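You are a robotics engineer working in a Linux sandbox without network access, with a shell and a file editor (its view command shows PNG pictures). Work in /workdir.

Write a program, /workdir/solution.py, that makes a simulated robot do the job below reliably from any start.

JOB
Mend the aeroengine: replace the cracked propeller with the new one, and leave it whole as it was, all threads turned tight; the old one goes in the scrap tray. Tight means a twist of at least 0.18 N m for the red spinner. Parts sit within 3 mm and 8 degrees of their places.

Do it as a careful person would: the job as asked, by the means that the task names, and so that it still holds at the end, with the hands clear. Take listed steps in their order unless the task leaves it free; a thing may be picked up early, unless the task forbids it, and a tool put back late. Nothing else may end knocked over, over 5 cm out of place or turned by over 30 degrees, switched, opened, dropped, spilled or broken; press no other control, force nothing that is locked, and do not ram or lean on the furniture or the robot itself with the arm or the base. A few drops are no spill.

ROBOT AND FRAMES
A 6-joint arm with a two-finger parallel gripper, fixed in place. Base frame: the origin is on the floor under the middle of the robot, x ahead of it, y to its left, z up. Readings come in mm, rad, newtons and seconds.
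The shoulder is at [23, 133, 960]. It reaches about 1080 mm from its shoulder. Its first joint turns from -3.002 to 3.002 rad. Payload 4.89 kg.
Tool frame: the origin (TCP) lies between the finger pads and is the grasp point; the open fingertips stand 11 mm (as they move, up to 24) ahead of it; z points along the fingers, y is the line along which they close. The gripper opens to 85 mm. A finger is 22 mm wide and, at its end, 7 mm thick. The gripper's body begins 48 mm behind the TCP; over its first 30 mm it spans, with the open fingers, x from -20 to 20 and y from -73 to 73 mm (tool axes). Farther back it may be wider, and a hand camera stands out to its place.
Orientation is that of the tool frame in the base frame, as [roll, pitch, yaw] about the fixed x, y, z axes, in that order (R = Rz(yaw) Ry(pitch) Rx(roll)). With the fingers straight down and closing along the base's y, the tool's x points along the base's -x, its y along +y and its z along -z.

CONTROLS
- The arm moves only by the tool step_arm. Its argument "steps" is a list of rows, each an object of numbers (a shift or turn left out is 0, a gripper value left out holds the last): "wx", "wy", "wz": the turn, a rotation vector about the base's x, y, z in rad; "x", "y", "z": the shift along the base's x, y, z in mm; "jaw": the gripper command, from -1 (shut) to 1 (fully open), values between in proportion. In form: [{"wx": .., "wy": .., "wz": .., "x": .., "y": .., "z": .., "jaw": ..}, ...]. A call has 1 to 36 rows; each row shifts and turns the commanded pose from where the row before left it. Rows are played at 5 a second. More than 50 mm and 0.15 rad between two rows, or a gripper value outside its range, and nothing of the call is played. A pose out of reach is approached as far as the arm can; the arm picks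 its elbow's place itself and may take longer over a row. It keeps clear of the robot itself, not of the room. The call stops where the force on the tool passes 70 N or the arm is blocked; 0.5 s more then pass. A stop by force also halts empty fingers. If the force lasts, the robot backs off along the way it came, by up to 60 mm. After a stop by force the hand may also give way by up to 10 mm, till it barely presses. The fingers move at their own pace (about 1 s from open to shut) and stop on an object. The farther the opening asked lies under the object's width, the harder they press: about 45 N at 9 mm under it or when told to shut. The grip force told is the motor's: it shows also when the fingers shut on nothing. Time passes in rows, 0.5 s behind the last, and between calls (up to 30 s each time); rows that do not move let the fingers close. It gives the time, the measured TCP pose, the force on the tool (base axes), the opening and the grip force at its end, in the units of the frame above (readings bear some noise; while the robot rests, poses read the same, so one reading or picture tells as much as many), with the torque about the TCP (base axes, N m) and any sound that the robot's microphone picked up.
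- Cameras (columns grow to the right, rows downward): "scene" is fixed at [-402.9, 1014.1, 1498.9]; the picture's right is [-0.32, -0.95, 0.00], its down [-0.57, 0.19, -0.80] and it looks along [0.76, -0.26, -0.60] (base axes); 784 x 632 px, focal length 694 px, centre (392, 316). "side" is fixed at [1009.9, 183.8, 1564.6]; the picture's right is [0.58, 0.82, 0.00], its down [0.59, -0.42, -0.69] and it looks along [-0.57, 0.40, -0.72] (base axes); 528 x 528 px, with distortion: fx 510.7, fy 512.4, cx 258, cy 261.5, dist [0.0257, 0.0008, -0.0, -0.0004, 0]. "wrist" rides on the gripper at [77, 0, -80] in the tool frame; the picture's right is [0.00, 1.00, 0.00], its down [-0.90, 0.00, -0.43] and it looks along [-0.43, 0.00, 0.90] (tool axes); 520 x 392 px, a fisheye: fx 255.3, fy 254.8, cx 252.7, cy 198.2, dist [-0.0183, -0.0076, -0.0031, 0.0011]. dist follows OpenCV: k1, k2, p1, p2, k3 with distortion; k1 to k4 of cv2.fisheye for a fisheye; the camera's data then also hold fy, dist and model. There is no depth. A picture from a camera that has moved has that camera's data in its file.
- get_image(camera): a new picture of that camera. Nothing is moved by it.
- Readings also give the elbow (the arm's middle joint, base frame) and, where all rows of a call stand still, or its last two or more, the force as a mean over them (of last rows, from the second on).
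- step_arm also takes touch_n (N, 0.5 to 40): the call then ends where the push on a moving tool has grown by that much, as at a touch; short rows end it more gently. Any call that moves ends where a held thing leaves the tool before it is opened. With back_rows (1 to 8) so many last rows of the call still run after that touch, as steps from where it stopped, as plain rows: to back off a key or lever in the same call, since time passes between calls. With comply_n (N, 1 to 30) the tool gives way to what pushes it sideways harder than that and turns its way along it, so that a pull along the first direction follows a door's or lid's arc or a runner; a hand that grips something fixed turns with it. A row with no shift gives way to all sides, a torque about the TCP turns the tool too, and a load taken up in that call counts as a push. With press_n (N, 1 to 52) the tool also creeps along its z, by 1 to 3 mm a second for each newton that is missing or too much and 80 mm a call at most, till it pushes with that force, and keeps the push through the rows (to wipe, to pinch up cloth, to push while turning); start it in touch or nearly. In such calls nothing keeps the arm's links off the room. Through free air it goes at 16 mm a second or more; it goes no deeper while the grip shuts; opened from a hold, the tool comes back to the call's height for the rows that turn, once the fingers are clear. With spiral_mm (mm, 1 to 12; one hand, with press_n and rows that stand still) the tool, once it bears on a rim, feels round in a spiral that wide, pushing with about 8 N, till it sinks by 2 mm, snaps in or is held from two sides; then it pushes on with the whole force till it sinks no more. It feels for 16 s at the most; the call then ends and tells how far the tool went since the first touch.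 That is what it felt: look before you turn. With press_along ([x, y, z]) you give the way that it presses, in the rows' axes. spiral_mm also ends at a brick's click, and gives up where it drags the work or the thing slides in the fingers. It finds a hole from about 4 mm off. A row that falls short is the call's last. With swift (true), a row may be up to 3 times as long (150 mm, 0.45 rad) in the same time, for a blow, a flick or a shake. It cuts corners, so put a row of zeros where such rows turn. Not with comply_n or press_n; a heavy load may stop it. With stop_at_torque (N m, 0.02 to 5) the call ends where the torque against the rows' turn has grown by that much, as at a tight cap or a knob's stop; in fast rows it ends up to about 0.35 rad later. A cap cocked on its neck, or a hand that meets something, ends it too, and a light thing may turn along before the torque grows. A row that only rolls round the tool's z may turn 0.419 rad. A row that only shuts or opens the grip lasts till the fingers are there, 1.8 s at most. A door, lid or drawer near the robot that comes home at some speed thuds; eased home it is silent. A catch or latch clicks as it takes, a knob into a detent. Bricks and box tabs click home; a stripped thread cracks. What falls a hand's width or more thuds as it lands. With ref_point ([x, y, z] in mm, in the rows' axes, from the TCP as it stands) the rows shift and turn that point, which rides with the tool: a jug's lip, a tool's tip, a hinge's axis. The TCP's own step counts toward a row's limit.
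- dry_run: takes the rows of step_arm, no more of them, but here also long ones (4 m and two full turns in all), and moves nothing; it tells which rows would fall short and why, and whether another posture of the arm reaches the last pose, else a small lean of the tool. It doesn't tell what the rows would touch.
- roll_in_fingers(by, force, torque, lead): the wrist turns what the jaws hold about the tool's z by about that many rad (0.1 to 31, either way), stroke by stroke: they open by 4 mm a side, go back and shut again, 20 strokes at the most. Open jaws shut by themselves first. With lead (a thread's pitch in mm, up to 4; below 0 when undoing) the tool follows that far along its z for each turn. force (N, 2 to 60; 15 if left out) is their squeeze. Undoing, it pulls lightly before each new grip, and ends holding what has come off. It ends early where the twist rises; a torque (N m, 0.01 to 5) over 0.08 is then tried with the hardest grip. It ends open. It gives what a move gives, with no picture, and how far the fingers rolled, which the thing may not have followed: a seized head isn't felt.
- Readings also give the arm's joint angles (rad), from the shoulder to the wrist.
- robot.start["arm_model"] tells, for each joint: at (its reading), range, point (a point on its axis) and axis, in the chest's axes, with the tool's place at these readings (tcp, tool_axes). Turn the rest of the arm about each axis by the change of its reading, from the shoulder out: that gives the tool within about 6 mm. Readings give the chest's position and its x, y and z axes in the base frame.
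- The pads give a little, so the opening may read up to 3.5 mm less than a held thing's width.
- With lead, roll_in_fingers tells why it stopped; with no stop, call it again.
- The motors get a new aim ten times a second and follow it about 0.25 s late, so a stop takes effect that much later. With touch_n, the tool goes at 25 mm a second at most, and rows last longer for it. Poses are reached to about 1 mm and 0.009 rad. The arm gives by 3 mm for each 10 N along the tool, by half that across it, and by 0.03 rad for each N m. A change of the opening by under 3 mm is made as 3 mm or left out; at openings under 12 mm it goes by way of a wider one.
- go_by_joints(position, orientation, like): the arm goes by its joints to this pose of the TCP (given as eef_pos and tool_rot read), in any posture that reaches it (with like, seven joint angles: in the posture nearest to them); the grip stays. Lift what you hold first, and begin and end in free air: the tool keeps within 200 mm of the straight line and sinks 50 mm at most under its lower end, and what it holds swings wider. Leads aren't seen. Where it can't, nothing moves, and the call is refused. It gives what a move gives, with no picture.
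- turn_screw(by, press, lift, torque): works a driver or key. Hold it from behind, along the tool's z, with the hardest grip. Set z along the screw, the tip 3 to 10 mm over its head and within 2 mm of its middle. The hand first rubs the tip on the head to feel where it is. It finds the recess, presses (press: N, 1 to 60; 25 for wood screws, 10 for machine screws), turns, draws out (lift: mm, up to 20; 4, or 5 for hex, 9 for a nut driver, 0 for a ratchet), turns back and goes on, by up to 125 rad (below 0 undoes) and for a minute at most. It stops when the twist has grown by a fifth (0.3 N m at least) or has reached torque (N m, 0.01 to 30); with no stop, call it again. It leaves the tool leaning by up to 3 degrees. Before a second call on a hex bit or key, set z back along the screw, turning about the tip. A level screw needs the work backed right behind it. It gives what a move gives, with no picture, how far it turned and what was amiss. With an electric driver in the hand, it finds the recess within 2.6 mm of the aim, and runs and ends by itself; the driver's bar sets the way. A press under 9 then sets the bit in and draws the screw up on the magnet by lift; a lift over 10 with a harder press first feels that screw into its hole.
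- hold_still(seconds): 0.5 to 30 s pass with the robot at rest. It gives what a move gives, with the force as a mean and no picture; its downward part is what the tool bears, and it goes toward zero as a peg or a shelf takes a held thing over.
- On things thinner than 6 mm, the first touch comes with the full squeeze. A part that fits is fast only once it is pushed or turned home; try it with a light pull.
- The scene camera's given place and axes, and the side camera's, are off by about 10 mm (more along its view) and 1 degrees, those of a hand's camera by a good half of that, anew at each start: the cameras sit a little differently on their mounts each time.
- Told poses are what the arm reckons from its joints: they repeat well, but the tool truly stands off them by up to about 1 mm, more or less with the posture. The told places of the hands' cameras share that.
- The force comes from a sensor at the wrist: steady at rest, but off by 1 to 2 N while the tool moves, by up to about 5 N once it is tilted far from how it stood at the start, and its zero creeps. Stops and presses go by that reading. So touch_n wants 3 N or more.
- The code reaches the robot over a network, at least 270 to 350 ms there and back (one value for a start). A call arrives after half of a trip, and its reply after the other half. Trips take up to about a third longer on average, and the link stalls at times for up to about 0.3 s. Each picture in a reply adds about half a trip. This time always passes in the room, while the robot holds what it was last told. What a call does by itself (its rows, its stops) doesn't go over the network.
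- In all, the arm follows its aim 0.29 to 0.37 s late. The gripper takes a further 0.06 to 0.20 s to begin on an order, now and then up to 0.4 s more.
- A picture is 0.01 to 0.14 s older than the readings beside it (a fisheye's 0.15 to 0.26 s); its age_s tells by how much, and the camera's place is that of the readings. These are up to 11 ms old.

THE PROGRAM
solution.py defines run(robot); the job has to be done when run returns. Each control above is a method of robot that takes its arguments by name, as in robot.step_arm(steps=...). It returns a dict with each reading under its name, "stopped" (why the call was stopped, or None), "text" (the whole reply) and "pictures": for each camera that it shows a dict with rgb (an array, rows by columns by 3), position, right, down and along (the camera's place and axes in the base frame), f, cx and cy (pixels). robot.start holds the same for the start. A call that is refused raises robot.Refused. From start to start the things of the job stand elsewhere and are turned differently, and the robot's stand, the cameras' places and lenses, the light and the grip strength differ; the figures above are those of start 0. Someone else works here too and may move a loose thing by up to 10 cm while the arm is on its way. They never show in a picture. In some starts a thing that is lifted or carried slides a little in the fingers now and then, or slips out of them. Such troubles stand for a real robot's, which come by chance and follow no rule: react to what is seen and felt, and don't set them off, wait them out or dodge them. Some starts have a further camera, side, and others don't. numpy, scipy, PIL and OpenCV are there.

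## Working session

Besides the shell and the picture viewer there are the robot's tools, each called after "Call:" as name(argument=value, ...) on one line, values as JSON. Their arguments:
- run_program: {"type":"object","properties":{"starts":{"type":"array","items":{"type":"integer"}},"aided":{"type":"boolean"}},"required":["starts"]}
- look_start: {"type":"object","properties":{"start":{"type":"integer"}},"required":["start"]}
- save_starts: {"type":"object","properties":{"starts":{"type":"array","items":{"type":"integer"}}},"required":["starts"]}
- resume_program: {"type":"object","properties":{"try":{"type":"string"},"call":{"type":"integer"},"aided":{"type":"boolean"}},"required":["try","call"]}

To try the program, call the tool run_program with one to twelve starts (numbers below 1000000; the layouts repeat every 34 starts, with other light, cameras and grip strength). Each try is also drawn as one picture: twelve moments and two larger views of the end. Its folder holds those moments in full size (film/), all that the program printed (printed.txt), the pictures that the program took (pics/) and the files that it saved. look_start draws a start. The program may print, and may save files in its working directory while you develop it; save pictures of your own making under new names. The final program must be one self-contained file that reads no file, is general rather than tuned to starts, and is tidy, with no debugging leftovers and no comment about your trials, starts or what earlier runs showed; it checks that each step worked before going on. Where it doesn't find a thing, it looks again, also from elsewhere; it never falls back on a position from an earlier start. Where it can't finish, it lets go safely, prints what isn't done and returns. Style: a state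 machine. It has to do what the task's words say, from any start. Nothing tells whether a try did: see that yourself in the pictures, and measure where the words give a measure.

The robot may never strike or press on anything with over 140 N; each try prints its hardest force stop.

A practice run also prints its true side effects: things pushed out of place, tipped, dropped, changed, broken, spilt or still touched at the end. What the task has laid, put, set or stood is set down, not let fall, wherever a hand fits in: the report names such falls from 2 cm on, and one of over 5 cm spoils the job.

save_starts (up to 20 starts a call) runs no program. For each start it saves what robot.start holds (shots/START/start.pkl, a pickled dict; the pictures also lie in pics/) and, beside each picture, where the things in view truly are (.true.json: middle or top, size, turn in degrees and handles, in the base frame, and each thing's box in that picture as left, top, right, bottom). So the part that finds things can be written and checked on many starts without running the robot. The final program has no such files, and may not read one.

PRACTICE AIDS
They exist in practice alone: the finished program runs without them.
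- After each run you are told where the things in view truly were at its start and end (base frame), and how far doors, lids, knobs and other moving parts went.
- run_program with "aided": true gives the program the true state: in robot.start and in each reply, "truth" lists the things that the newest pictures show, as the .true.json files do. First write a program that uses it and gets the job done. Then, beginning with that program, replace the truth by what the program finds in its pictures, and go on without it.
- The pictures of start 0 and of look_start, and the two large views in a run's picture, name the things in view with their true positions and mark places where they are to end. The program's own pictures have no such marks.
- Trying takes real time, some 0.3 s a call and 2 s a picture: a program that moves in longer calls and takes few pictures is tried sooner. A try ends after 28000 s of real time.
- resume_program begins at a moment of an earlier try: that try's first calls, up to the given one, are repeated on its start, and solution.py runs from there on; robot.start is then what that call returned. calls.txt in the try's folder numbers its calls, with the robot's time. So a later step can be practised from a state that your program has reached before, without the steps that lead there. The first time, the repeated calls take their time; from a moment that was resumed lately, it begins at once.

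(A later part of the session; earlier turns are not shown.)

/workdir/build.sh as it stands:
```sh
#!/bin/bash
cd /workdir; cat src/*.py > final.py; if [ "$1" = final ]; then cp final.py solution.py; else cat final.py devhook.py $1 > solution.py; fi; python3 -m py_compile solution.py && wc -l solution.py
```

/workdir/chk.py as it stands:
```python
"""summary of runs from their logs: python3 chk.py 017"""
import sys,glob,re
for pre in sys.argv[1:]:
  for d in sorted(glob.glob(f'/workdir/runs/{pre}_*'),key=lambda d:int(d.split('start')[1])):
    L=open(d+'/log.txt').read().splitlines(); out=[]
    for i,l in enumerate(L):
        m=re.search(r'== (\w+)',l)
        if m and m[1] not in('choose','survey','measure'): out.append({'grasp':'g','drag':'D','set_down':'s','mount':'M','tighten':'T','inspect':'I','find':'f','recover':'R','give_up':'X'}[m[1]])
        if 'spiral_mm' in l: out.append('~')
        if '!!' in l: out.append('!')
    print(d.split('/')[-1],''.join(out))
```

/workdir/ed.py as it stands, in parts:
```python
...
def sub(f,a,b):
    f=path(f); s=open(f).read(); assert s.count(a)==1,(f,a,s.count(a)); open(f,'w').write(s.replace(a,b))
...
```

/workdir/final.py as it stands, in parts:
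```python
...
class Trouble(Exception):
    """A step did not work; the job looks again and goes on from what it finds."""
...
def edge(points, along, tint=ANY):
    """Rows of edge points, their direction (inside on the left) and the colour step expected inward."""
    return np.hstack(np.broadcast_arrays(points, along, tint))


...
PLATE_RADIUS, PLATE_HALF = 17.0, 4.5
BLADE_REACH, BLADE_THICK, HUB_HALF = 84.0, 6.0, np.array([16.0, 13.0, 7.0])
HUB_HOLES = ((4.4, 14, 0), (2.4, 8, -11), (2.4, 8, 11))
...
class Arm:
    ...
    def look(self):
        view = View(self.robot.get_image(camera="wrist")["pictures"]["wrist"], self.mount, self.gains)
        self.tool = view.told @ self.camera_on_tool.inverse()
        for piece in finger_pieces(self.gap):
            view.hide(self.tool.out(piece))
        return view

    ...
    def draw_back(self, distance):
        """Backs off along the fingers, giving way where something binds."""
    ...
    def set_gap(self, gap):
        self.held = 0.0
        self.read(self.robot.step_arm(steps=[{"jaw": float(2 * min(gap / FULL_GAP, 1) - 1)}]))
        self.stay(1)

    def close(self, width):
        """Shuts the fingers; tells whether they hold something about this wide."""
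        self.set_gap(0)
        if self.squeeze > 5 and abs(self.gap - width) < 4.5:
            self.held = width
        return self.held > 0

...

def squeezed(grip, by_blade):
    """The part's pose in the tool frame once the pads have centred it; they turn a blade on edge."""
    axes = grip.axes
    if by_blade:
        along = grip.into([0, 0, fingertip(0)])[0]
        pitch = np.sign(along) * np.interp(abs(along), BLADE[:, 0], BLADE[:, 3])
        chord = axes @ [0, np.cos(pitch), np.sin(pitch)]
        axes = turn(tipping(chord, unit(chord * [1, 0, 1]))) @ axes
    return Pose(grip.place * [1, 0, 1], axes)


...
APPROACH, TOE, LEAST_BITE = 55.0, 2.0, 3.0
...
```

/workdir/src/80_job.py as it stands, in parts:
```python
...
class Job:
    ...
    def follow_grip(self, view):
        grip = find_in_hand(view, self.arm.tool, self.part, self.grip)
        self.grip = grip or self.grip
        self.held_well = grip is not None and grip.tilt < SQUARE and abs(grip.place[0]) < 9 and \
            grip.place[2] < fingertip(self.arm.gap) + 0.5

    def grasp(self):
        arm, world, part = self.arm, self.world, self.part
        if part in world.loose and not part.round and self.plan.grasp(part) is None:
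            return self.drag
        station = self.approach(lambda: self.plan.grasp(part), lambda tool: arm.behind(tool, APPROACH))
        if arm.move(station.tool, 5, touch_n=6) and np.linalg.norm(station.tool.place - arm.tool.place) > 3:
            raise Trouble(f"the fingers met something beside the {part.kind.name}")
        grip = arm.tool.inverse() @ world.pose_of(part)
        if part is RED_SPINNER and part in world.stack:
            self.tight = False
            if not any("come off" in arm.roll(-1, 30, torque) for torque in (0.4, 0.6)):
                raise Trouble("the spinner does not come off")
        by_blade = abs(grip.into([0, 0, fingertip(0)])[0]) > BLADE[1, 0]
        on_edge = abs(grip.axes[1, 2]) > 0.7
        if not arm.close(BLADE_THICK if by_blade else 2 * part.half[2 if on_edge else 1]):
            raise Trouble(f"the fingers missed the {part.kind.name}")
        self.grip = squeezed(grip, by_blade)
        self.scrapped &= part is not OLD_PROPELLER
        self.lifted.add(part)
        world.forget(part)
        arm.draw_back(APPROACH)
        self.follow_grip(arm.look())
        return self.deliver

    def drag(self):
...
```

```bash
cd /workdir && cat ed.py x_a.py x_resume.py && python3 - <<'E'
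from ed import *
sub('50', '''    def close(self, width):
        """Shuts the fingers; tells whether they hold something about this wide."""
        self.set_gap(0)
        if self.squeeze > 5 and abs(self.gap - width) < 4.5:
            self.held = width
''', '''    def close(self, *widths):
        """Shuts the fingers; tells whether they hold something about this wide, or between two widths."""
        self.set_gap(0)
        if self.squeeze > 5 and min(widths) - 4.5 < self.gap < max(widths) + 4.5:
            self.held = min(widths)
''')
sub('80', '''        on_edge = abs(grip.axes[1, 2]) > 0.7
        if not arm.close(BLADE_THICK if by_blade else 2 * part.half[2 if on_edge else 1]):
            raise Trouble(f"the fingers missed the {part.kind.name}")
        self.grip = squeezed(grip, by_blade)
''', '''        on_edge = abs(grip.axes[1, 2]) > 0.7
        if not arm.close(*(BLADE_WIDTHS if by_blade else [2 * part.half[2 if on_edge else 1]])):
            raise Trouble(f"the fingers missed the {part.kind.name}")
        self.grip = grip
''')
sub('80', '''        arm.draw_back(APPROACH)
        self.follow_grip(arm.look())
''', '''        arm.draw_back(APPROACH)
        self.grip = squeezed(grip, by_blade and arm.gap < np.mean(BLADE_WIDTHS))
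        self.follow_grip(arm.look())
''')
sub('30', 'BLADE_REACH, BLADE_THICK, HUB_HALF = 84.0, 6.0, np.array', 'BLADE_REACH, BLADE_WIDTHS, HUB_HALF = 84.0, (6.0, 24.0), np.array')
sub('65', '''def squeezed(grip, by_blade):
    """The part's pose in the tool frame once the pads have centred it; they turn a blade on edge."""
    axes = grip.axes
    if by_blade:''', '''def squeezed(grip, flat_on_blade):
    """The part's pose in the tool frame once the pads have centred it; on a blade's faces they also turn it."""
    axes = grip.axes
    if flat_on_blade:''')
E
grep -n BLADE_THICK src/*.py; ./build.sh "x_resume.py x_a.py"
```

```text
import glob
def path(f): return glob.glob('/workdir/src/'+f+'*')[0]
def sub(f,a,b):
    f=path(f); s=open(f).read(); assert s.count(a)==1,(f,a,s.count(a)); open(f,'w').write(s.replace(a,b))
def between(f,a,b,new):
    """replace from the start of a up to (not including) b"""
    f=path(f); s=open(f).read(); assert s.count(a)==1,(f,a,s.count(a)); i=s.index(a); j=s.index(b,i+len(a)) if b else len(s); open(f,'w').write(s[:i]+new+s[j:])
def drop_test(robot, pkl, part, grip, count, seed, scrapped=False):
    job = restore(robot, pkl); arm = job.arm; w = job.world; T = _S['truth']; rng = np.random.default_rng(seed)
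    name = {'spinner': 'red spinner'}.get(part.kind.name, part.kind.name)
    job.part, job.grip, arm.held, job.scrapped = part, grip, 2 * part.half[1], scrapped; w.forget(part); job.lifted.add(part)
    for k in range(count):
        off = about_z(rng.uniform(0, 7)) @ [rng.uniform(3, 30), 0, 0]
        seat = w.seat(part).nudged([0, 0, 0, 0, 0, rng.uniform(-.3, .3)])
        tools = sorted((seat.nudged([0, 0, 0, 0, 0, a]) @ job.grip.inverse() for a in part.turns), key=job.plan.winding)
        job.travel(tools[0].shifted(off + 55 * UP)); job.let_go(60); arm.stay(8); job.look_at(w.engine.place, 205); t = T[name]
        print(k, 'off', off[:2], 'lands', w.engine.into(t['centre']), t['yaw'], t['tilt'], 'pic', _S['n'] - 1, 'call', _S['call'], end=' '); n = _S['call']
        log('DROPPED', k)
        state, troubles, steps = job.recover, 0, 0
        while not (job.grip and job.part is part and job.held_well):
            try: state = state()
            except Trouble as e:
                print('[%s]' % e, end=' '); troubles += 1; state = job.recover
                if troubles > 3 or 'not to be seen' in str(e): return
            steps += 1; job.scrapped = scrapped
            if steps > 30 or state is None: print('too long'); return
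        print('regained in', _S['call'] - n)
def main(robot):
    drop_test(robot, '032_start111/017', OLD_PROPELLER, Pose([0, 0, 17.9], DOWN), 8, 2)

# ---- resume harness
def restore(robot, pkl):
    d = _pk.load(open('/workdir/runs/' + pkl + '.pkl', 'rb')); s0 = _pk.load(open('/workdir/shots/0/start.pkl', 'rb'))
    class R:
        start = s0; Refused = robot.Refused
        def __getattr__(s, n): return getattr(robot, n)
    job = Job(R()); a, w = job.arm, job.world
    a.camera_on_tool = Pose(d['p'], d['R']).inverse() @ View(d['pic']).told
    a.mount, a.gains = d['mount'], d['gains']; a.stay(1)
    s = d['world']; f = lambda p: None if p is None else Pose(*p)
    w.mat, w.tray, w.leaflet, w.engine = [f(s[k]) for k in ('mat', 'tray', 'leaflet', 'engine')]; w.pin_angle = s['pin_angle']
    N = {p.kind.name: p for p in PARTS}; w.stack = {N[n]: 0.0 for n in s['stack']}; w.loose = {N[n]: f(p) for n, p in s['loose'].items()}
    job.measured = True
    return job
def drive(job, state, until=lambda job, state: False):
    troubles = 0
    while state and not until(job, state):
        try: state = state()
        except (Trouble, job.robot.Refused) as t:
            troubles += 1; print('Trouble', state.__name__, t); state = job.recover if troubles < 5 else None
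def run(robot):
    try: main(_Spy(robot))
    except Exception: log(_tb.format_exc()); print(_tb.format_exc()[-600:])
1797 solution.py
```

Call:
resume_program(try="032_start111", call=83, aided=true)

```text
start 111: the program ran to its end; ended at 1148 s after 392 calls; force stops 0; side effects: none; picture: runs/041_start111/film.png
truly, at the start (base frame, mm): model aeroengine middle [566.0, 661.0, 850.0], turned -102.0 degrees; new propeller middle [406.0, 754.0, 796.0], turned 32.0 degrees; hub plate middle [564.0, 661.0, 895.0], turned -102.0 degrees; red spinner middle [564.0, 661.0, 918.0], turned -102.0 degrees; cracked propeller middle [564.0, 661.0, 884.0], turned -102.0 degrees; scrap tray top [750.0, 483.0, 793.0], turned -43.0 degrees
truly, at the end (base frame, mm): model aeroengine middle [567.0, 658.0, 850.0], turned -109.0 degrees; new propeller middle [406.0, 754.0, 796.0], turned 32.0 degrees; hub plate middle [615.0, 514.0, 793.0], turned -101.0 degrees; red spinner middle [678.0, 580.0, 807.0], turned 49.0 degrees; cracked propeller middle [544.0, 599.0, 867.0], turned -40.0 degrees; scrap tray top [750.0, 483.0, 793.0], turned -43.0 degrees; teal project board middle [590.0, 633.0, 784.0], turned -43.0 degrees; steel parts dish middle [707.0, 842.0, 801.0], turned -45.0 degrees; timer dial middle [608.0, 912.0, 828.0], turned to 0.0 degrees (shut 0.0, open 355.0); pencil middle [795.0, 760.0, 784.0], turned 43.0 degrees; kitchen timer middle [608.0, 912.0, 797.0], turned -45.0 degrees; scrap tray middle [750.0, 483.0, 801.0], turned -43.0 degrees; right mouse button middle [594.0, 1040.0, 810.0], turned to -0.0 degrees (shut 0.0, open 2.0); black computer mouse middle [565.0, 1033.0, 801.0], turned -42.0 degrees; magnifying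 glass middle [919.0, 707.0, 789.0], turned 25.0 degrees; left mouse button middle [568.0, 1063.0, 810.0], turned to -0.0 degrees (shut 0.0, open 2.0)
truly, parts that move: timer dial turns from 0 (shut) to 355 (open) degrees: 0 at the start, 0 to 0 on the way, 0 at the end; right mouse button turns from 0 (shut) to 2 (open) degrees: -0 at the start, -0 to -0 on the way, -0 at the end; left mouse button turns from 0 (shut) to 2 (open) degrees: -0 at the start, -0 to -0 on the way, -0 at the end; scroll wheel turns from 0 (shut) to 360 (open) degrees: 0 at the start, 0 to 0 on the way, 0 at the end; nipper handle turns from 0 (shut) to 18 (open) degrees: -0 at the start, -0 to -0 on the way, -0 at the end; parts case lid turns from 0 (shut) to 115 (open) degrees: -0 at the start, -0 to -0 on the way, -0 at the end; turntable switch turns from 0 (shut) to 24 (open) degrees: -0 at the start, -0 to -0 on the way, -0 at the end; tweezer leg turns from 0 (shut) to 6 (open) degrees: -0 at the start, -0 to -0 on the way, -0 at the end
0 off [-2.8 10.7] lands [-35.4  49.3  55.8] -80.0 64 pic 0 call 7 regained in 68
1 off [15.4 11.5] lands [72.4 28.8 47.8] -23.0 49 pic 17 call 81 regained in 59
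2 off [1.1 4.3] lands [-74.2   9.8  45.8] 138.0 128 pic 33 call 146 regained in 63
3 off [ -2.  -18.1] lands [ 63.3 -68.4  10.8] -15.0 14 pic 49 call 215 [the cracked propeller met no ground] regained in 67
4 off [-20.9   2.4] lands [-108.6  -14.2    6.8] -96.0 180 pic 64 call 288 regained in 49
5 off [ -8.1 -28. ] lands [ -2.8 -64.3  77.8] -40.0 69 pic 73 call 343 [the cracked propeller is not to be seen]
```

```bash
cd /workdir && ./build.sh
```

```text
1751 solution.py
```

Call:
run_program(starts=[107,114,115,116,117,118,119,120,121,122,123,124], aided=true)

```text
start 107: the program ran to its end; ended at 632 s after 214 calls; force stops 0; side effects: none; picture: runs/042_start107/film.png
truly, at the start (base frame, mm): model aeroengine middle [603.0, 542.0, 850.0], turned -92.0 degrees; new propeller middle [474.0, 631.0, 796.0], turned 46.0 degrees; hub plate middle [601.0, 542.0, 895.0], turned -92.0 degrees; red spinner middle [601.0, 542.0, 918.0], turned -92.0 degrees; cracked propeller middle [601.0, 542.0, 884.0], turned -92.0 degrees; scrap tray top [792.0, 320.0, 793.0], turned -44.0 degrees
truly, at the end (base frame, mm): model aeroengine middle [603.0, 542.0, 850.0], turned -92.0 degrees; new propeller middle [601.0, 542.0, 884.0], turned 88.0 degrees; hub plate middle [602.0, 542.0, 895.0], turned -93.0 degrees; red spinner middle [601.0, 542.0, 918.0], turned 58.0 degrees; cracked propeller middle [795.0, 318.0, 800.0], turned -134.0 degrees; scrap tray top [792.0, 320.0, 793.0], turned -44.0 degrees; scrap tray middle [792.0, 320.0, 801.0], turned -44.0 degrees; teal project board middle [635.0, 474.0, 784.0], turned -44.0 degrees; pencil middle [831.0, 583.0, 784.0], turned 43.0 degrees; magnifying glass middle [955.0, 530.0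, 789.0], turned 25.0 degrees; steel parts dish middle [742.0, 665.0, 801.0], turned -45.0 degrees
truly, parts that move: timer dial turns from 0 (shut) to 355 (open) degrees: 0 at the start, 0 to 0 on the way, 0 at the end; right mouse button turns from 0 (shut) to 2 (open) degrees: -0 at the start, -0 to -0 on the way, -0 at the end; scroll wheel turns from 0 (shut) to 360 (open) degrees: 0 at the start, 0 to 0 on the way, 0 at the end; left mouse button turns from 0 (shut) to 2 (open) degrees: -0 at the start, -0 to -0 on the way, -0 at the end; turntable switch turns from 0 (shut) to 24 (open) degrees: -0 at the start, -0 to -0 on the way, -0 at the end; parts case lid turns from 0 (shut) to 115 (open) degrees: -0 at the start, -0 to -0 on the way, -0 at the end; tweezer leg turns from 0 (shut) to 6 (open) degrees: -0 at the start, -0 to -0 on the way, -0 at the end; nipper handle turns from 0 (shut) to 18 (open) degrees: -0 at the start, -0 to -0 on the way, -0 at the end
Trouble in grasp: the part slipped out of the fingers.
The new propeller is on, the spinner is tight and the cracked propeller lies in the tray.

start 114: the program ran to its end; ended at 790 s after 305 calls; force stops 0; side effects: none; picture: runs/042_start114/film.png
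truly, at the start (base frame, mm): model aeroengine middle [452.0, 661.0, 850.0], turned -64.0 degrees; new propeller middle [355.0, 754.0, 796.0], turned 43.0 degrees; hub plate middle [451.0, 661.0, 895.0], turned -64.0 degrees; red spinner middle [451.0, 661.0, 918.0], turned -64.0 degrees; cracked propeller middle [451.0, 661.0, 884.0], turned -64.0 degrees; scrap tray top [658.0, 428.0, 793.0], turned -47.0 degrees
truly, at the end (base frame, mm): model aeroengine middle [452.0, 661.0, 850.0], turned -64.0 degrees; new propeller middle [451.0, 660.0, 884.0], turned 115.0 degrees; hub plate middle [452.0, 660.0, 895.0], turned -73.0 degrees; red spinner middle [451.0, 660.0, 918.0], turned 83.0 degrees; cracked propeller middle [659.0, 427.0, 800.0], turned -137.0 degrees; scrap tray top [658.0, 428.0, 793.0], turned -47.0 degrees; scrap tray middle [658.0, 428.0, 801.0], turned -47.0 degrees; teal project board middle [508.0, 589.0, 784.0], turned -47.0 degrees; pencil middle [725.0, 690.0, 784.0], turned 43.0 degrees; magnifying glass middle [848.0, 637.0, 789.0], turned 25.0 degrees; steel parts dish middle [636.0, 771.0, 801.0], turned -45.0 degrees
truly, parts that move: timer dial turns from 0 (shut) to 355 (open) degrees: 0 at the start, 0 to 0 on the way, 0 at the end; right mouse button turns from 0 (shut) to 2 (open) degrees: -0 at the start, -0 to -0 on the way, -0 at the end; left mouse button turns from 0 (shut) to 2 (open) degrees: -0 at the start, -0 to -0 on the way, -0 at the end; scroll wheel turns from 0 (shut) to 360 (open) degrees: 0 at the start, 0 to 0 on the way, 0 at the end; tweezer leg turns from 0 (shut) to 6 (open) degrees: -0 at the start, -0 to -0 on the way, -0 at the end; nipper handle turns from 0 (shut) to 18 (open) degrees: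 -0 at the start, -0 to -0 on the way, -0 at the end
The new propeller is on, the spinner is tight and the cracked propeller lies in the tray.

start 115: the program ran to its end; ended at 623 s after 191 calls; force stops 0; side effects: none; picture: runs/042_start115/film.png
truly, at the start (base frame, mm): model aeroengine middle [600.0, 578.0, 850.0], turned -99.0 degrees; new propeller middle [485.0, 716.0, 796.0], turned 60.0 degrees; hub plate middle [599.0, 578.0, 895.0], turned -99.0 degrees; red spinner middle [599.0, 578.0, 918.0], turned -99.0 degrees; cracked propeller middle [599.0, 578.0, 884.0], turned -99.0 degrees; scrap tray top [802.0, 372.0, 793.0], turned -46.0 degrees; teal project board middle [649.0, 530.0, 784.0], turned -46.0 degrees
truly, at the end (base frame, mm): model aeroengine middle [600.0, 578.0, 850.0], turned -100.0 degrees; new propeller middle [599.0, 578.0, 884.0], turned 80.0 degrees; hub plate middle [599.0, 578.0, 895.0], turned -100.0 degrees; red spinner middle [599.0, 579.0, 918.0], turned 44.0 degrees; cracked propeller middle [804.0, 370.0, 800.0], turned -136.0 degrees; scrap tray top [802.0, 372.0, 793.0], turned -46.0 degrees; scrap tray middle [802.0, 372.0, 801.0], turned -46.0 degrees; teal project board middle [649.0, 531.0, 784.0], turned -46.0 degrees; pencil middle [831.0, 654.0, 784.0], turned 43.0 degrees; magnifying glass middle [955.0, 601.0, 789.0], turned 25.0 degrees; steel parts dish middle [742.0, 735.0, 801.0], turned -45.0 degrees
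truly, parts that move: timer dial turns from 0 (shut) to 355 (open) degrees: 0 at the start, 0 to 0 on the way, 0 at the end; right mouse button turns from 0 (shut) to 2 (open) degrees: -0 at the start, -0 to -0 on the way, -0 at the end; left mouse button turns from 0 (shut) to 2 (open) degrees: -0 at the start, -0 to -0 on the way, -0 at the end; scroll wheel turns from 0 (shut) to 360 (open) degrees: 0 at the start, 0 to 0 on the way, 0 at the end; parts case lid turns from 0 (shut) to 115 (open) degrees: -0 at the start, -0 to -0 on the way, -0 at the end; nipper handle turns from 0 (shut) to 18 (open) degrees: -0 at the start, -0 to -0 on the way, -0 at the end; tweezer leg turns from 0 (shut) to 6 (open) degrees: -0 at the start, -0 to -0 on the way, -0 at the end
The new propeller is on, the spinner is tight and the cracked propeller lies in the tray.

start 116: the program ran to its end; ended at 737 s after 283 calls; force stops 0; side effects: none; picture: runs/042_start116/film.png
truly, at the start (base frame, mm): model aeroengine middle [594.0, 677.0, 850.0], turned -31.0 degrees; new propeller middle [430.0, 744.0, 796.0], turned -157.0 degrees; hub plate middle [593.0, 676.0, 895.0], turned -31.0 degrees; red spinner middle [593.0, 676.0, 918.0], turned -31.0 degrees; cracked propeller middle [593.0, 676.0, 884.0], turned -31.0 degrees; scrap tray top [699.0, 534.0, 793.0], turned -45.0 degrees
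truly, at the end (base frame, mm): model aeroengine middle [593.0, 677.0, 850.0], turned -31.0 degrees; new propeller middle [592.0, 676.0, 884.0], turned 148.0 degrees; hub plate middle [592.0, 677.0, 895.0], turned -56.0 degrees; red spinner middle [592.0, 676.0, 918.0], turned 82.0 degrees; cracked propeller middle [700.0, 534.0, 800.0], turned 45.0 degrees; scrap tray top [699.0, 534.0, 793.0], turned -45.0 degrees; scrap tray middle [699.0, 534.0, 801.0], turned -45.0 degrees; teal project board middle [542.0, 688.0, 784.0], turned -45.0 degrees; pencil middle [760.0, 796.0, 784.0], turned 43.0 degrees; magnifying glass middle [884.0, 743.0, 789.0], turned 25.0 degrees; steel parts dish middle [671.0, 877.0, 801.0], turned -45.0 degrees
truly, parts that move: timer dial turns from 0 (shut) to 355 (open) degrees: 0 at the start, 0 to 0 on the way, 0 at the end; right mouse button turns from 0 (shut) to 2 (open) degrees: -0 at the start, -0 to -0 on the way, -0 at the end; scroll wheel turns from 0 (shut) to 360 (open) degrees: 0 at the start, 0 to 0 on the way, 0 at the end; left mouse button turns from 0 (shut) to 2 (open) degrees: -0 at the start, -0 to -0 on the way, -0 at the end
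The new propeller is on, the spinner is tight and the cracked propeller lies in the tray.

start 117: the program ran to its end; ended at 676 s after 222 calls; force stops 0; side effects: none; picture: runs/042_start117/film.png
truly, at the start (base frame, mm): model aeroengine middle [724.0, 587.0, 850.0], turned -54.0 degrees; new propeller middle [469.0, 747.0, 796.0], turned -132.0 degrees; hub plate middle [723.0, 586.0, 895.0], turned -54.0 degrees; red spinner middle [723.0, 586.0, 918.0], turned -54.0 degrees; cracked propeller middle [723.0, 586.0, 884.0], turned -54.0 degrees; scrap tray top [830.0, 467.0, 793.0], turned -45.0 degrees
truly, at the end (base frame, mm): model aeroengine middle [724.0, 586.0, 850.0], turned -55.0 degrees; new propeller middle [722.0, 586.0, 884.0], turned -55.0 degrees; hub plate middle [723.0, 586.0, 895.0], turned -54.0 degrees; red spinner middle [723.0, 586.0, 918.0], turned 55.0 degrees; cracked propeller middle [832.0, 466.0, 800.0], turned 45.0 degrees; scrap tray top [830.0, 467.0, 793.0], turned -45.0 degrees; scrap tray middle [830.0, 467.0, 801.0], turned -45.0 degrees; teal project board middle [674.0, 622.0, 784.0], turned -45.0 degrees; pencil middle [902.0, 725.0, 784.0], turned 43.0 degrees; magnifying glass middle [1025.0, 672.0, 789.0], turned 25.0 degrees; steel parts dish middle [813.0, 806.0, 801.0], turned -45.0 degrees
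truly, parts that move: timer dial turns from 0 (shut) to 355 (open) degrees: 0 at the start, 0 to 0 on the way, 0 at the end; right mouse button turns from 0 (shut) to 2 (open) degrees: -0 at the start, -0 to -0 on the way, -0 at the end; left mouse button turns from 0 (shut) to 2 (open) degrees: -0 at the start, -0 to -0 on the way, -0 at the end; scroll wheel turns from 0 (shut) to 360 (open) degrees: 0 at the start, 0 to 0 on the way, 0 at the end
The new propeller is on, the spinner is tight and the cracked propeller lies in the tray.

start 118: the program ran to its end; ended at 594 s after 192 calls; force stops 0; side effects: none; picture: runs/042_start118/film.png
truly, at the start (base frame, mm): model aeroengine middle [583.0, 633.0, 850.0], turned -57.0 degrees; new propeller middle [478.0, 809.0, 796.0], turned 97.0 degrees; hub plate middle [582.0, 632.0, 895.0], turned -57.0 degrees; red spinner middle [582.0, 632.0, 918.0], turned -57.0 degrees; cracked propeller middle [582.0, 632.0, 884.0], turned -57.0 degrees; scrap tray top [783.0, 471.0, 793.0], turned -43.0 degrees
truly, at the end (base frame, mm): model aeroengine middle [583.0, 633.0, 850.0], turned -57.0 degrees; new propeller middle [581.0, 633.0, 884.0], turned 122.0 degrees; hub plate middle [581.0, 633.0, 895.0], turned -57.0 degrees; red spinner middle [582.0, 633.0, 918.0], turned 89.0 degrees; cracked propeller middle [784.0, 470.0, 800.0], turned -133.0 degrees; scrap tray top [783.0, 471.0, 793.0], turned -43.0 degrees; scrap tray middle [783.0, 471.0, 801.0], turned -43.0 degrees; teal project board middle [622.0, 621.0, 784.0], turned -43.0 degrees; pencil middle [795.0, 760.0, 784.0], turned 43.0 degrees; magnifying glass middle [919.0, 707.0, 789.0], turned 25.0 degrees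; steel parts dish middle [707.0, 841.0, 801.0], turned -45.0 degrees
truly, parts that move: timer dial turns from 0 (shut) to 355 (open) degrees: 0 at the start, 0 to 0 on the way, 0 at the end; right mouse button turns from 0 (shut) to 2 (open) degrees: -0 at the start, -0 to -0 on the way, -0 at the end; scroll wheel turns from 0 (shut) to 360 (open) degrees: 0 at the start, 0 to 0 on the way, 0 at the end; left mouse button turns from 0 (shut) to 2 (open) degrees: -0 at the start, -0 to -0 on the way, -0 at the end; parts case lid turns from 0 (shut) to 115 (open) degrees: -0 at the start, -0 to -0 on the way, -0 at the end
The new propeller is on, the spinner is tight and the cracked propeller lies in the tray.

start 119: the program ran to its end; ended at 845 s after 323 calls; force stops 0; side effects: none; picture: runs/042_start119/film.png
truly, at the start (base frame, mm): model aeroengine middle [578.0, 537.0, 850.0], turned -30.0 degrees; new propeller middle [400.0, 637.0, 796.0], turned -113.0 degrees; hub plate middle [577.0, 536.0, 895.0], turned -30.0 degrees; red spinner middle [577.0, 536.0, 918.0], turned -30.0 degrees; cracked propeller middle [577.0, 536.0, 884.0], turned -30.0 degrees; scrap tray top [688.0, 398.0, 793.0], turned -46.0 degrees
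truly, at the end (base frame, mm): model aeroengine middle [578.0, 538.0, 850.0], turned -30.0 degrees; new propeller middle [578.0, 537.0, 884.0], turned 148.0 degrees; hub plate middle [578.0, 536.0, 895.0], turned 157.0 degrees; red spinner middle [577.0, 537.0, 918.0], turned 73.0 degrees; cracked propeller middle [690.0, 397.0, 800.0], turned 44.0 degrees; scrap tray top [689.0, 399.0, 793.0], turned -46.0 degrees; scrap tray middle [689.0, 399.0, 801.0], turned -46.0 degrees; teal project board middle [537.0, 558.0, 784.0], turned -46.0 degrees; pencil middle [760.0, 654.0, 784.0], turned 43.0 degrees; magnifying glass middle [884.0, 601.0, 789.0], turned 25.0 degrees; steel parts dish middle [671.0, 736.0, 801.0], turned -45.0 degrees
truly, parts that move: timer dial turns from 0 (shut) to 355 (open) degrees: 0 at the start, 0 to 0 on the way, 0 at the end; right mouse button turns from 0 (shut) to 2 (open) degrees: -0 at the start, -0 to -0 on the way, -0 at the end; scroll wheel turns from 0 (shut) to 360 (open) degrees: 0 at the start, 0 to 0 on the way, 0 at the end; left mouse button turns from 0 (shut) to 2 (open) degrees: -0 at the start, -0 to -0 on the way, -0 at the end; tweezer leg turns from 0 (shut) to 6 (open) degrees: -0 at the start, -0 to -0 on the way, -0 at the end
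Trouble in grasp: the part slipped out of the fingers.
The new propeller is on, the spinner is tight and the cracked propeller lies in the tray.

start 120: the program ran to its end; ended at 459 s after 193 calls; force stops 0; side effects: none; picture: runs/042_start120/film.png
truly, at the start (base frame, mm): model aeroengine middle [593.0, 530.0, 850.0], turned -16.0 degrees; new propeller middle [503.0, 742.0, 796.0], turned -110.0 degrees; hub plate middle [593.0, 529.0, 895.0], turned -16.0 degrees; red spinner middle [593.0, 529.0, 918.0], turned -16.0 degrees; cracked propeller middle [593.0, 529.0, 884.0], turned -16.0 degrees; scrap tray top [770.0, 383.0, 793.0], turned -47.0 degrees
truly, at the end (base frame, mm): model aeroengine middle [593.0, 531.0, 850.0], turned -16.0 degrees; new propeller middle [593.0, 529.0, 884.0], turned 164.0 degrees; hub plate middle [724.0, 490.0, 793.0], turned -15.0 degrees; red spinner middle [561.0, 663.0, 807.0], turned 110.0 degrees; cracked propeller middle [771.0, 382.0, 800.0], turned 43.0 degrees; scrap tray top [770.0, 383.0, 793.0], turned -47.0 degrees; teal project board middle [619.0, 543.0, 784.0], turned -47.0 degrees; scrap tray middle [770.0, 383.0, 801.0], turned -47.0 degrees; timer dial middle [643.0, 806.0, 828.0], turned to 0.0 degrees (shut 0.0, open 355.0); steel parts dish middle [742.0, 735.0, 801.0], turned -45.0 degrees; pencil middle [831.0, 654.0, 784.0], turned 43.0 degrees; kitchen timer middle [643.0, 806.0, 797.0], turned -45.0 degrees
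truly, parts that move: timer dial turns from 0 (shut) to 355 (open) degrees: 0 at the start, 0 to 0 on the way, 0 at the end; right mouse button turns from 0 (shut) to 2 (open) degrees: -0 at the start, -0 to -0 on the way, -0 at the end; scroll wheel turns from 0 (shut) to 360 (open) degrees: 0 at the start, 0 to 0 on the way, 0 at the end; left mouse button turns from 0 (shut) to 2 (open) degrees: -0 at the start, -0 to -0 on the way, -0 at the end; tweezer leg turns from 0 (shut) to 6 (open) degrees: -0 at the start, -0 to -0 on the way, -0 at the end
Trouble in grasp: the hand has no room for the hub plate.
Trouble in grasp: the hand has no room for the hub plate.
Trouble in grasp: the hand has no room for the hub plate.
Trouble in grasp: the hand has no room for the hub plate.
Trouble in grasp: the hand has no room for the hub plate.
Trouble in grasp: the hand has no room for the hub plate.
Trouble in grasp: the hand has no room for the hub plate.
Trouble in grasp: the hand has no room for the hub plate.
Trouble in grasp: the hand has no room for the hub plate.
Trouble in grasp: the hand has no room for the hub plate.
Trouble in grasp: the hand has no room for the hub plate.
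Trouble in grasp: the hand has no room for the hub plate.
Trouble in grasp: the hand has no room for the hub plate.
Trouble in grasp: the hand has no room for the hub plate.
Trouble in grasp: the hand has no room for the hub plate.
Not done: mounting the hub plate, mounting the spinner, tightening the spinner

start 121: the program ran to its end; ended at 660 s after 213 calls; force stops 0; side effects: none; picture: runs/042_start121/film.png
truly, at the start (base frame, mm): model aeroengine middle [644.0, 610.0, 850.0], turned -97.0 degrees; new propeller middle [453.0, 747.0, 793.0], turned -139.0 degrees; hub plate middle [643.0, 611.0, 895.0], turned -97.0 degrees; red spinner middle [643.0, 611.0, 918.0], turned -97.0 degrees; cracked propeller middle [643.0, 611.0, 884.0], turned -97.0 degrees; scrap tray top [823.0, 406.0, 793.0], turned -46.0 degrees
truly, at the end (base frame, mm): model aeroengine middle [644.0, 610.0, 850.0], turned -97.0 degrees; new propeller middle [642.0, 611.0, 884.0], turned -97.0 degrees; hub plate middle [643.0, 610.0, 895.0], turned -97.0 degrees; red spinner middle [643.0, 610.0, 918.0], turned 52.0 degrees; cracked propeller middle [825.0, 404.0, 800.0], turned -136.0 degrees; scrap tray top [823.0, 406.0, 793.0], turned -46.0 degrees; scrap tray middle [823.0, 406.0, 801.0], turned -46.0 degrees; teal project board middle [670.0, 564.0, 784.0], turned -46.0 degrees; pencil middle [866.0, 689.0, 784.0], turned 43.0 degrees; magnifying glass middle [990.0, 636.0, 789.0], turned 25.0 degrees; steel parts dish middle [778.0, 771.0, 801.0], turned -45.0 degrees
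truly, parts that move: timer dial turns from 0 (shut) to 355 (open) degrees: 0 at the start, 0 to 0 on the way, 0 at the end; right mouse button turns from 0 (shut) to 2 (open) degrees: -0 at the start, -0 to -0 on the way, -0 at the end; scroll wheel turns from 0 (shut) to 360 (open) degrees: 0 at the start, 0 to 0 on the way, 0 at the end; left mouse button turns from 0 (shut) to 2 (open) degrees: -0 at the start, -0 to -0 on the way, -0 at the end; turntable switch turns from 0 (shut) to 24 (open) degrees: -0 at the start, -0 to -0 on the way, -0 at the end
The new propeller is on, the spinner is tight and the cracked propeller lies in the tray.

start 122: the program ran to its end; ended at 596 s after 189 calls; force stops 0; side effects: none; picture: runs/042_start122/film.png
truly, at the start (base frame, mm): model aeroengine middle [647.0, 624.0, 850.0], turned -60.0 degrees; new propeller middle [482.0, 726.0, 796.0], turned 78.0 degrees; hub plate middle [645.0, 623.0, 895.0], turned -60.0 degrees; red spinner middle [645.0, 623.0, 918.0], turned -60.0 degrees; cracked propeller middle [645.0, 623.0, 884.0], turned -60.0 degrees; scrap tray top [756.0, 471.0, 793.0], turned -46.0 degrees
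truly, at the end (base frame, mm): model aeroengine middle [646.0, 624.0, 850.0], turned -60.0 degrees; new propeller middle [645.0, 623.0, 884.0], turned 120.0 degrees; hub plate middle [644.0, 623.0, 895.0], turned -60.0 degrees; red spinner middle [645.0, 623.0, 918.0], turned 104.0 degrees; cracked propeller middle [758.0, 468.0, 800.0], turned -136.0 degrees; scrap tray top [756.0, 471.0, 793.0], turned -46.0 degrees; scrap tray middle [756.0, 471.0, 801.0], turned -46.0 degrees; teal project board middle [602.0, 628.0, 784.0], turned -46.0 degrees; pencil middle [795.0, 760.0, 784.0], turned 43.0 degrees; magnifying glass middle [919.0, 707.0, 789.0], turned 25.0 degrees; steel parts dish middle [707.0, 842.0, 801.0], turned -45.0 degrees
truly, parts that move: timer dial turns from 0 (shut) to 355 (open) degrees: 0 at the start, 0 to 0 on the way, 0 at the end; right mouse button turns from 0 (shut) to 2 (open) degrees: -0 at the start, -0 to -0 on the way, -0 at the end; scroll wheel turns from 0 (shut) to 360 (open) degrees: 0 at the start, 0 to 0 on the way, 0 at the end; left mouse button turns from 0 (shut) to 2 (open) degrees: -0 at the start, -0 to -0 on the way, -0 at the end
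The new propeller is on, the spinner is tight and the cracked propeller lies in the tray.

start 123: the program ran to its end; ended at 639 s after 217 calls; force stops 0; side effects: none; picture: runs/042_start123/film.png
truly, at the start (base frame, mm): model aeroengine middle [470.0, 608.0, 850.0], turned -88.0 degrees; new propeller middle [352.0, 712.0, 796.0], turned 30.0 degrees; hub plate middle [469.0, 608.0, 895.0], turned -88.0 degrees; red spinner middle [469.0, 608.0, 918.0], turned -88.0 degrees; cracked propeller middle [469.0, 608.0, 884.0], turned -88.0 degrees; scrap tray top [652.0, 426.0, 793.0], turned -46.0 degrees
truly, at the end (base frame, mm): model aeroengine middle [470.0, 608.0, 850.0], turned -88.0 degrees; new propeller middle [469.0, 608.0, 884.0], turned 92.0 degrees; hub plate middle [469.0, 608.0, 895.0], turned -77.0 degrees; red spinner middle [469.0, 608.0, 918.0], turned 48.0 degrees; cracked propeller middle [653.0, 425.0, 800.0], turned -136.0 degrees; scrap tray top [652.0, 426.0, 793.0], turned -46.0 degrees; scrap tray middle [652.0, 426.0, 801.0], turned -46.0 degrees; teal project board middle [499.0, 583.0, 784.0], turned -46.0 degrees; pencil middle [725.0, 689.0, 784.0], turned 43.0 degrees; magnifying glass middle [849.0, 636.0, 789.0], turned 25.0 degrees; steel parts dish middle [636.0, 771.0, 801.0], turned -45.0 degrees
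truly, parts that move: timer dial turns from 0 (shut) to 355 (open) degrees: 0 at the start, 0 to 0 on the way, 0 at the end; right mouse button turns from 0 (shut) to 2 (open) degrees: -0 at the start, -0 to -0 on the way, -0 at the end; left mouse button turns from 0 (shut) to 2 (open) degrees: -0 at the start, -0 to -0 on the way, -0 at the end; scroll wheel turns from 0 (shut) to 360 (open) degrees: 0 at the start, 0 to 0 on the way, 0 at the end
The new propeller is on, the spinner is tight and the cracked propeller lies in the tray.

start 124: the program ran to its end; ended at 681 s after 240 calls; force stops 0; side effects: none; picture: runs/042_start124/film.png
truly, at the start (base frame, mm): model aeroengine middle [666.0, 631.0, 850.0], turned -57.0 degrees; new propeller middle [594.0, 750.0, 796.0], turned 48.0 degrees; hub plate middle [665.0, 631.0, 895.0], turned -57.0 degrees; red spinner middle [665.0, 631.0, 918.0], turned -57.0 degrees; cracked propeller middle [665.0, 631.0, 884.0], turned -57.0 degrees; scrap tray top [821.0, 459.0, 793.0], turned -45.0 degrees
truly, at the end (base frame, mm): model aeroengine middle [666.0, 631.0, 850.0], turned -57.0 degrees; new propeller middle [664.0, 630.0, 884.0], turned 123.0 degrees; hub plate middle [664.0, 631.0, 895.0], turned -61.0 degrees; red spinner middle [664.0, 631.0, 918.0], turned 89.0 degrees; cracked propeller middle [824.0, 458.0, 800.0], turned -135.0 degrees; scrap tray top [821.0, 459.0, 793.0], turned -45.0 degrees; scrap tray middle [821.0, 459.0, 801.0], turned -45.0 degrees; teal project board middle [666.0, 615.0, 784.0], turned -45.0 degrees; pencil middle [902.0, 725.0, 784.0], turned 43.0 degrees; magnifying glass middle [1025.0, 672.0, 789.0], turned 25.0 degrees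; steel parts dish middle [813.0, 806.0, 801.0], turned -45.0 degrees
truly, parts that move: timer dial turns from 0 (shut) to 355 (open) degrees: 0 at the start, 0 to 0 on the way, 0 at the end; right mouse button turns from 0 (shut) to 2 (open) degrees: -0 at the start, -0 to -0 on the way, -0 at the end; scroll wheel turns from 0 (shut) to 360 (open) degrees: 0 at the start, 0 to 0 on the way, 0 at the end; left mouse button turns from 0 (shut) to 2 (open) degrees: -0 at the start, -0 to -0 on the way, -0 at the end
Trouble in grasp: the fingers missed the hub plate.
The new propeller is on, the spinner is tight and the cracked propeller lies in the tray.
```

```bash
cd /workdir && cat lg.sh; grep -n -E "hub plate|TRUTH|==|!!" runs/042_start120/log.txt | cut -c1-200 | head -90
```

```text
#!/bin/bash
# lg.sh RUN [pattern to drop]
grep -v "find_fixture\|  pic\|step_arm {} \|== choose\|spot_mat\|fit_mat${2:+\\|$2}" /workdir/runs/$1*/log.txt | sed 's/  */ /g; s/stopped in row [0-9]*: //; s/the force on the tool changed.*/TOUCH/; s/(0\.[0-9]s)//; s/step_arm //; s/F \[[^]]*\] Mz [-0-9.]*//; s/\[ /[/g' | cut -c1-200
1:    0 #0 == survey
11:   13 #6 == measure
25:   41 #20 == choose
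26:   41 #20 == find
31:   47 #24 == choose
32:   47 #24 == grasp
45:  197 #38       TRUTH red spinner [592. 530. 983.] 128.0 1
48:  197 #38 == set_down
50:  200 #40       TRUTH red spinner [562. 663. 861.] 110.0 1
60:  217 #49       TRUTH red spinner [561. 663. 807.] 110.0 0
65:  217 #49 == choose
66:  217 #49 == grasp
67:  217 #49    grasp hub plate -> S(P[591.4 528.2 915.1][ 180.     0.  -141.7] o52)  (0.0s)
74:  224 #53    grasp hub plate -> S(P[592.2 529.9 915.1][ 180.     0.  -141.9] o52)  (0.0s)
78:  239 #61       TRUTH hub plate [591. 530. 950.] -15.0 0
80:  239 #61    find_in_hand P[591.  530.6 969.8][ 180.    -0.2 -142. ] hub plate P[-1.  -0.  20.1][ 179.9   -0.1 -126.1] -> P[-0.1  0.2 20. ][-179.8    0.2 -126.1] q0.92 (0.0s)
81:  239 #61 == set_down
82:  239 #61    parking hub plate P[-0.1  0.2 20. ][-179.8    0.2 -126.1] -> S(P[723.8 489.  812.6][ 180.    -0.3 -142. ] o53)  (0.4s)
83:  245 #65       TRUTH hub plate [724. 490. 848.] -15.0 0
85:  245 #65    find_in_hand P[723.6 489.6 867.9][ 180.    -0.2 -142. ] hub plate P[-0.1  0.2 20. ][-179.8    0.2 -126.1] -> P[ 0.   0.2 19.9][-179.8    0.2 -126.1] q0.98 (0.0s)
88:  245 #65    parking hub plate P[ 0.   0.2 19.9][-179.8    0.2 -126.1] -> S(P[723.9 489.1 812.5][ 180.    -0.3 -142. ] o53)  (0.3s)
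93:  261 #73       TRUTH hub plate [724. 490. 793.] -15.0 0
97:  261 #73    find_loose hub plate -> P[723.8 490.  792.6][ -0.    0.  -15.4] q1.00 (0.0s)
98:  261 #73 == choose
99:  261 #73 == grasp
105:  270 #79    find_loose hub plate -> None q0.44 q0.46 q0.44 q0.44 q0.31 q0.26 q0.34 q0.40 (0.1s)
110:  284 #87       TRUTH cracked propeller [593. 530. 939.] -16.0 0
113:  284 #87 == set_down
115:  287 #89       TRUTH cracked propeller [771. 382. 852.] 43.0 0
119:  287 #89    find_loose hub plate -> P[723.8 491.2 792.6][ -0.    0.  -15.4] q1.00 (0.0s)
125:  304 #98       TRUTH cracked propeller [771. 382. 800.] 43.0 0
128:  304 #98    find_loose hub plate -> P[724.  490.8 792.6][ -0.    0.  -15.4] q1.00 (0.0s)
130:  304 #98 == choose
131:  304 #98 == grasp
141:  324 #108       TRUTH new propeller [502. 742. 851.] -111.0 0
144:  324 #108 == mount
146:  330 #112       TRUTH new propeller [593. 529. 930.] 164.0 1
152:  330 #112    find_loose hub plate -> P[867.7 429.1 798. ][-2.  54.6 42.3] q0.34 q0.44 q0.55 q0.51 q0.33 q0.50 q0.45 q0.51 (0.2s)
158:  349 #119 == choose
159:  349 #119 == grasp
160:  349 #119    grasp hub plate -> None  (0.7s)
161:  349 #119   !! grasp the hand has no room for the hub plate
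162:  349 #119 == recover
165:  360 #125       TRUTH new propeller [593. 529. 884.] 164.0 0
171:  360 #125 == choose
172:  360 #125 == grasp
173:  360 #125    grasp hub plate -> None  (0.7s)
174:  360 #125   !! grasp the hand has no room for the hub plate
175:  360 #125 == recover
182:  367 #130 == choose
183:  367 #130 == grasp
184:  367 #130    grasp hub plate -> None  (0.6s)
185:  367 #130   !! grasp the hand has no room for the hub plate
186:  367 #130 == recover
193:  374 #135 == choose
194:  374 #135 == grasp
195:  374 #135    grasp hub plate -> None  (0.7s)
196:  374 #135   !! grasp the hand has no room for the hub plate
197:  374 #135 == recover
204:  381 #140 == choose
205:  381 #140 == grasp
206:  381 #140    grasp hub plate -> None  (0.7s)
207:  381 #140   !! grasp the hand has no room for the hub plate
208:  381 #140 == recover
215:  388 #145 == choose
216:  388 #145 == grasp
217:  388 #145    grasp hub plate -> None  (0.7s)
218:  388 #145   !! grasp the hand has no room for the hub plate
219:  388 #145 == recover
226:  395 #150 == choose
227:  395 #150 == grasp
228:  395 #150    grasp hub plate -> None  (0.8s)
229:  395 #150   !! grasp the hand has no room for the hub plate
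230:  395 #150 == recover
237:  402 #155 == choose
238:  402 #155 == grasp
239:  402 #155    grasp hub plate -> None  (0.7s)
240:  402 #155   !! grasp the hand has no room for the hub plate
241:  402 #155 == recover
248:  409 #160 == choose
249:  409 #160 == grasp
250:  409 #160    grasp hub plate -> None  (0.7s)
251:  409 #160   !! grasp the hand has no room for the hub plate
252:  409 #160 == recover
259:  416 #165 == choose
260:  416 #165 == grasp
261:  416 #165    grasp hub plate -> None  (0.8s)
262:  416 #165   !! grasp the hand has no room for the hub plate
263:  416 #165 == recover
270:  423 #170 == choose
```

```bash
cd /workdir && grep -n -E "hub plate|TRUTH|!!" runs/042_start124/log.txt | cut -c1-200 | head -60; python3 chk.py 042
```

```text
44:   75 #38       TRUTH new propeller [566. 728. 838.] 49.0 2
49:   80 #40       TRUTH new propeller [523. 715. 837.] 79.0 0
57:  100 #49       TRUTH new propeller [533. 748. 796.] 79.0 0
73:  254 #62       TRUTH red spinner [665. 629. 984.] 94.0 0
78:  260 #66       TRUTH red spinner [768. 541. 861.] 95.0 2
88:  275 #74       TRUTH red spinner [768. 541. 807.] 95.0 0
95:  275 #74    grasp hub plate -> S(P[662.  632.  916.6][-180.     0.  -146.4] o52)  (0.0s)
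102:  287 #80    grasp hub plate -> S(P[664.  632.1 916.6][-180.     0.  -146.4] o52)  (0.0s)
106:  301 #88       TRUTH hub plate [665. 631. 950.] -56.0 0
108:  301 #88    find_in_hand P[664.5 631.6 971.5][-179.8    0.1 -146.3] hub plate P[-0.5  0.  21.2][180.   -0.2 -89.8] -> P[-0.2  0.4 20.6][-179.5    0.   -89.8] q0.92 (0.0s)
110:  301 #88    parking hub plate P[-0.2  0.4 20.6][-179.5    0.   -89.8] -> S(P[702.4 493.7 814.7][ 180.    -0.5 -146.3] o45)  (0.4s)
111:  307 #92       TRUTH hub plate [703. 492. 848.] -56.0 1
113:  307 #92    find_in_hand P[702.9 493.2 869.5][ 179.9   -0.4 -146.3] hub plate P[-0.2  0.4 20.6][-179.5    0.   -89.8] -> P[-0.1  0.4 20.4][-179.2   -0.   -89.8] q0.98 (0.0s)
117:  307 #92    parking hub plate P[-0.1  0.4 20.4][-179.2   -0.   -89.8] -> S(P[702.7 493.8 814.5][-180.    -0.8 -146.3] o45)  (0.4s)
122:  324 #101       TRUTH hub plate [704. 492. 793.] -57.0 0
127:  324 #101    find_loose hub plate -> P[703.  493.5 794.1][  0.    0.  -56.4] q1.00 (0.0s)
135:  331 #105    find_loose hub plate -> P[702.9 493.5 794.1][  0.    0.  -56.4] q0.96 (0.0s)
140:  344 #112       TRUTH cracked propeller [665. 631. 939.] -56.0 0
145:  348 #114       TRUTH cracked propeller [824. 459. 854.] -135.0 0
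150:  348 #114    find_loose hub plate -> P[702.4 493.9 794.1][  0.    0.  -56.4] q1.00 (0.0s)
156:  364 #123       TRUTH cracked propeller [824. 458. 800.] -135.0 0
160:  364 #123    find_loose hub plate -> P[702.6 493.7 794.1][  0.    0.  -56.4] q1.00 (0.0s)
172:  387 #135       TRUTH new propeller [533. 748. 851.] 79.0 0
177:  393 #139       TRUTH new propeller [664. 632. 931.] 124.0 0
182:  393 #139    find_loose hub plate -> P[703.  493.3 794.1][  0.    0.  -56.4] q0.96 (0.0s)
190:  414 #147    grasp hub plate -> S(P[703.  493.3 814.6][-180.     0.  -128.4] o52)  (0.0s)
192:  422 #153       TRUTH new propeller [665. 630. 884.] 124.0 0
197:  422 #153    find_loose hub plate -> P[702.8 493.6 794.1][  0.    0.  -56.4] q1.00 (0.0s)
199:  422 #153    grasp hub plate -> S(P[702.8 493.6 814.6][-180.     0.  -128.4] o52)  (0.0s)
202:  433 #159   !! grasp the fingers missed the hub plate
206:  447 #167       TRUTH hub plate [727. 511. 793.] -60.0 0
211:  447 #167    find_loose hub plate -> P[726.9 512.2 794.1][  0.    0.  -56.4] q0.20 q0.22 q0.29 q0.47 q0.18 q0.30 q0.22 q0.20 (0.1s)
215:  447 #167    grasp hub plate -> S(P[726.9 512.2 814.6][-180.     0.  -110.4] o52)  (0.0s)
221:  456 #173    find_loose hub plate -> P[726.7 512.1 794.1][  0.    0.  -56.4] q1.00 (0.0s)
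223:  456 #173    grasp hub plate -> S(P[726.7 512.1 814.6][-180.     0.  -110.4] o52)  (0.0s)
227:  470 #181       TRUTH hub plate [727. 511. 849.] -60.0 0
229:  470 #181    find_in_hand P[726.8 511.7 870.1][ 180.    -0.  -110.1] hub plate P[-0.6  0.  20.3][-179.9   -0.   -53.7] -> P[-0.3  0.4 19.7][-179.5   -0.3  -53.7] q1.00 (0.0s)
231:  470 #181    mounting hub plate P[-0.3  0.4 19.7][-179.5   -0.3  -53.7] -> S(P[664.1 631.6 915.9][ 180.    -0.5 -110.6] o52)  (0.0s)
232:  476 #185       TRUTH hub plate [665. 631. 929.] -61.0 1
234:  476 #185    find_in_hand P[664.1 631.5 949.5][ 179.9   -0.5 -110.7] hub plate P[-0.3  0.4 19.7][-179.5   -0.3  -53.7] -> P[-0.4  0.4 19.9][-179.5   -0.3  -53.7] q0.98 (0.0s)
237:  476 #185    mounting hub plate P[-0.4  0.4 19.9][-179.5   -0.3  -53.7] -> S(P[664.1 631.7 916. ][ 179.9   -0.6 -110.1] o52)  (0.0s)
245:  500 #198       TRUTH hub plate [665. 631. 895.] -61.0 0
255:  514 #206       TRUTH red spinner [768. 541. 862.] 95.0 0
260:  520 #210       TRUTH red spinner [665. 631. 942.] 106.0 0
285:  664 #231       TRUTH red spinner [664. 631. 918.] 89.0 0
042_start107 fgsgsgsg!RfgM~gMgMTI
042_start114 fgsgsgsgsgM~gMgMTI
042_start115 fgsgsgsgM~gM~gMTI
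042_start116 fgsgsgsgM~gM~gMTI
042_start117 fgsgsgsgsgM~gM~gMTI
042_start118 fgsgsgsgMgMgMTI
042_start119 fgsgsgsg!RfgsgM~gM~gMTI
042_start120 fgsgsgsgMg!Rg!Rg!Rg!Rg!Rg!Rg!Rg!Rg!Rg!Rg!Rg!Rg!Rg!Rg!X
042_start121 fgsgsgsgsgM~gM~gMTI
042_start122 fgsgsgsgM~gM~gMTI
042_start123 fgsgsgsgM~gMgMsgMTI
042_start124 fgsgsgsgsgM~g!RgMgMTI
```

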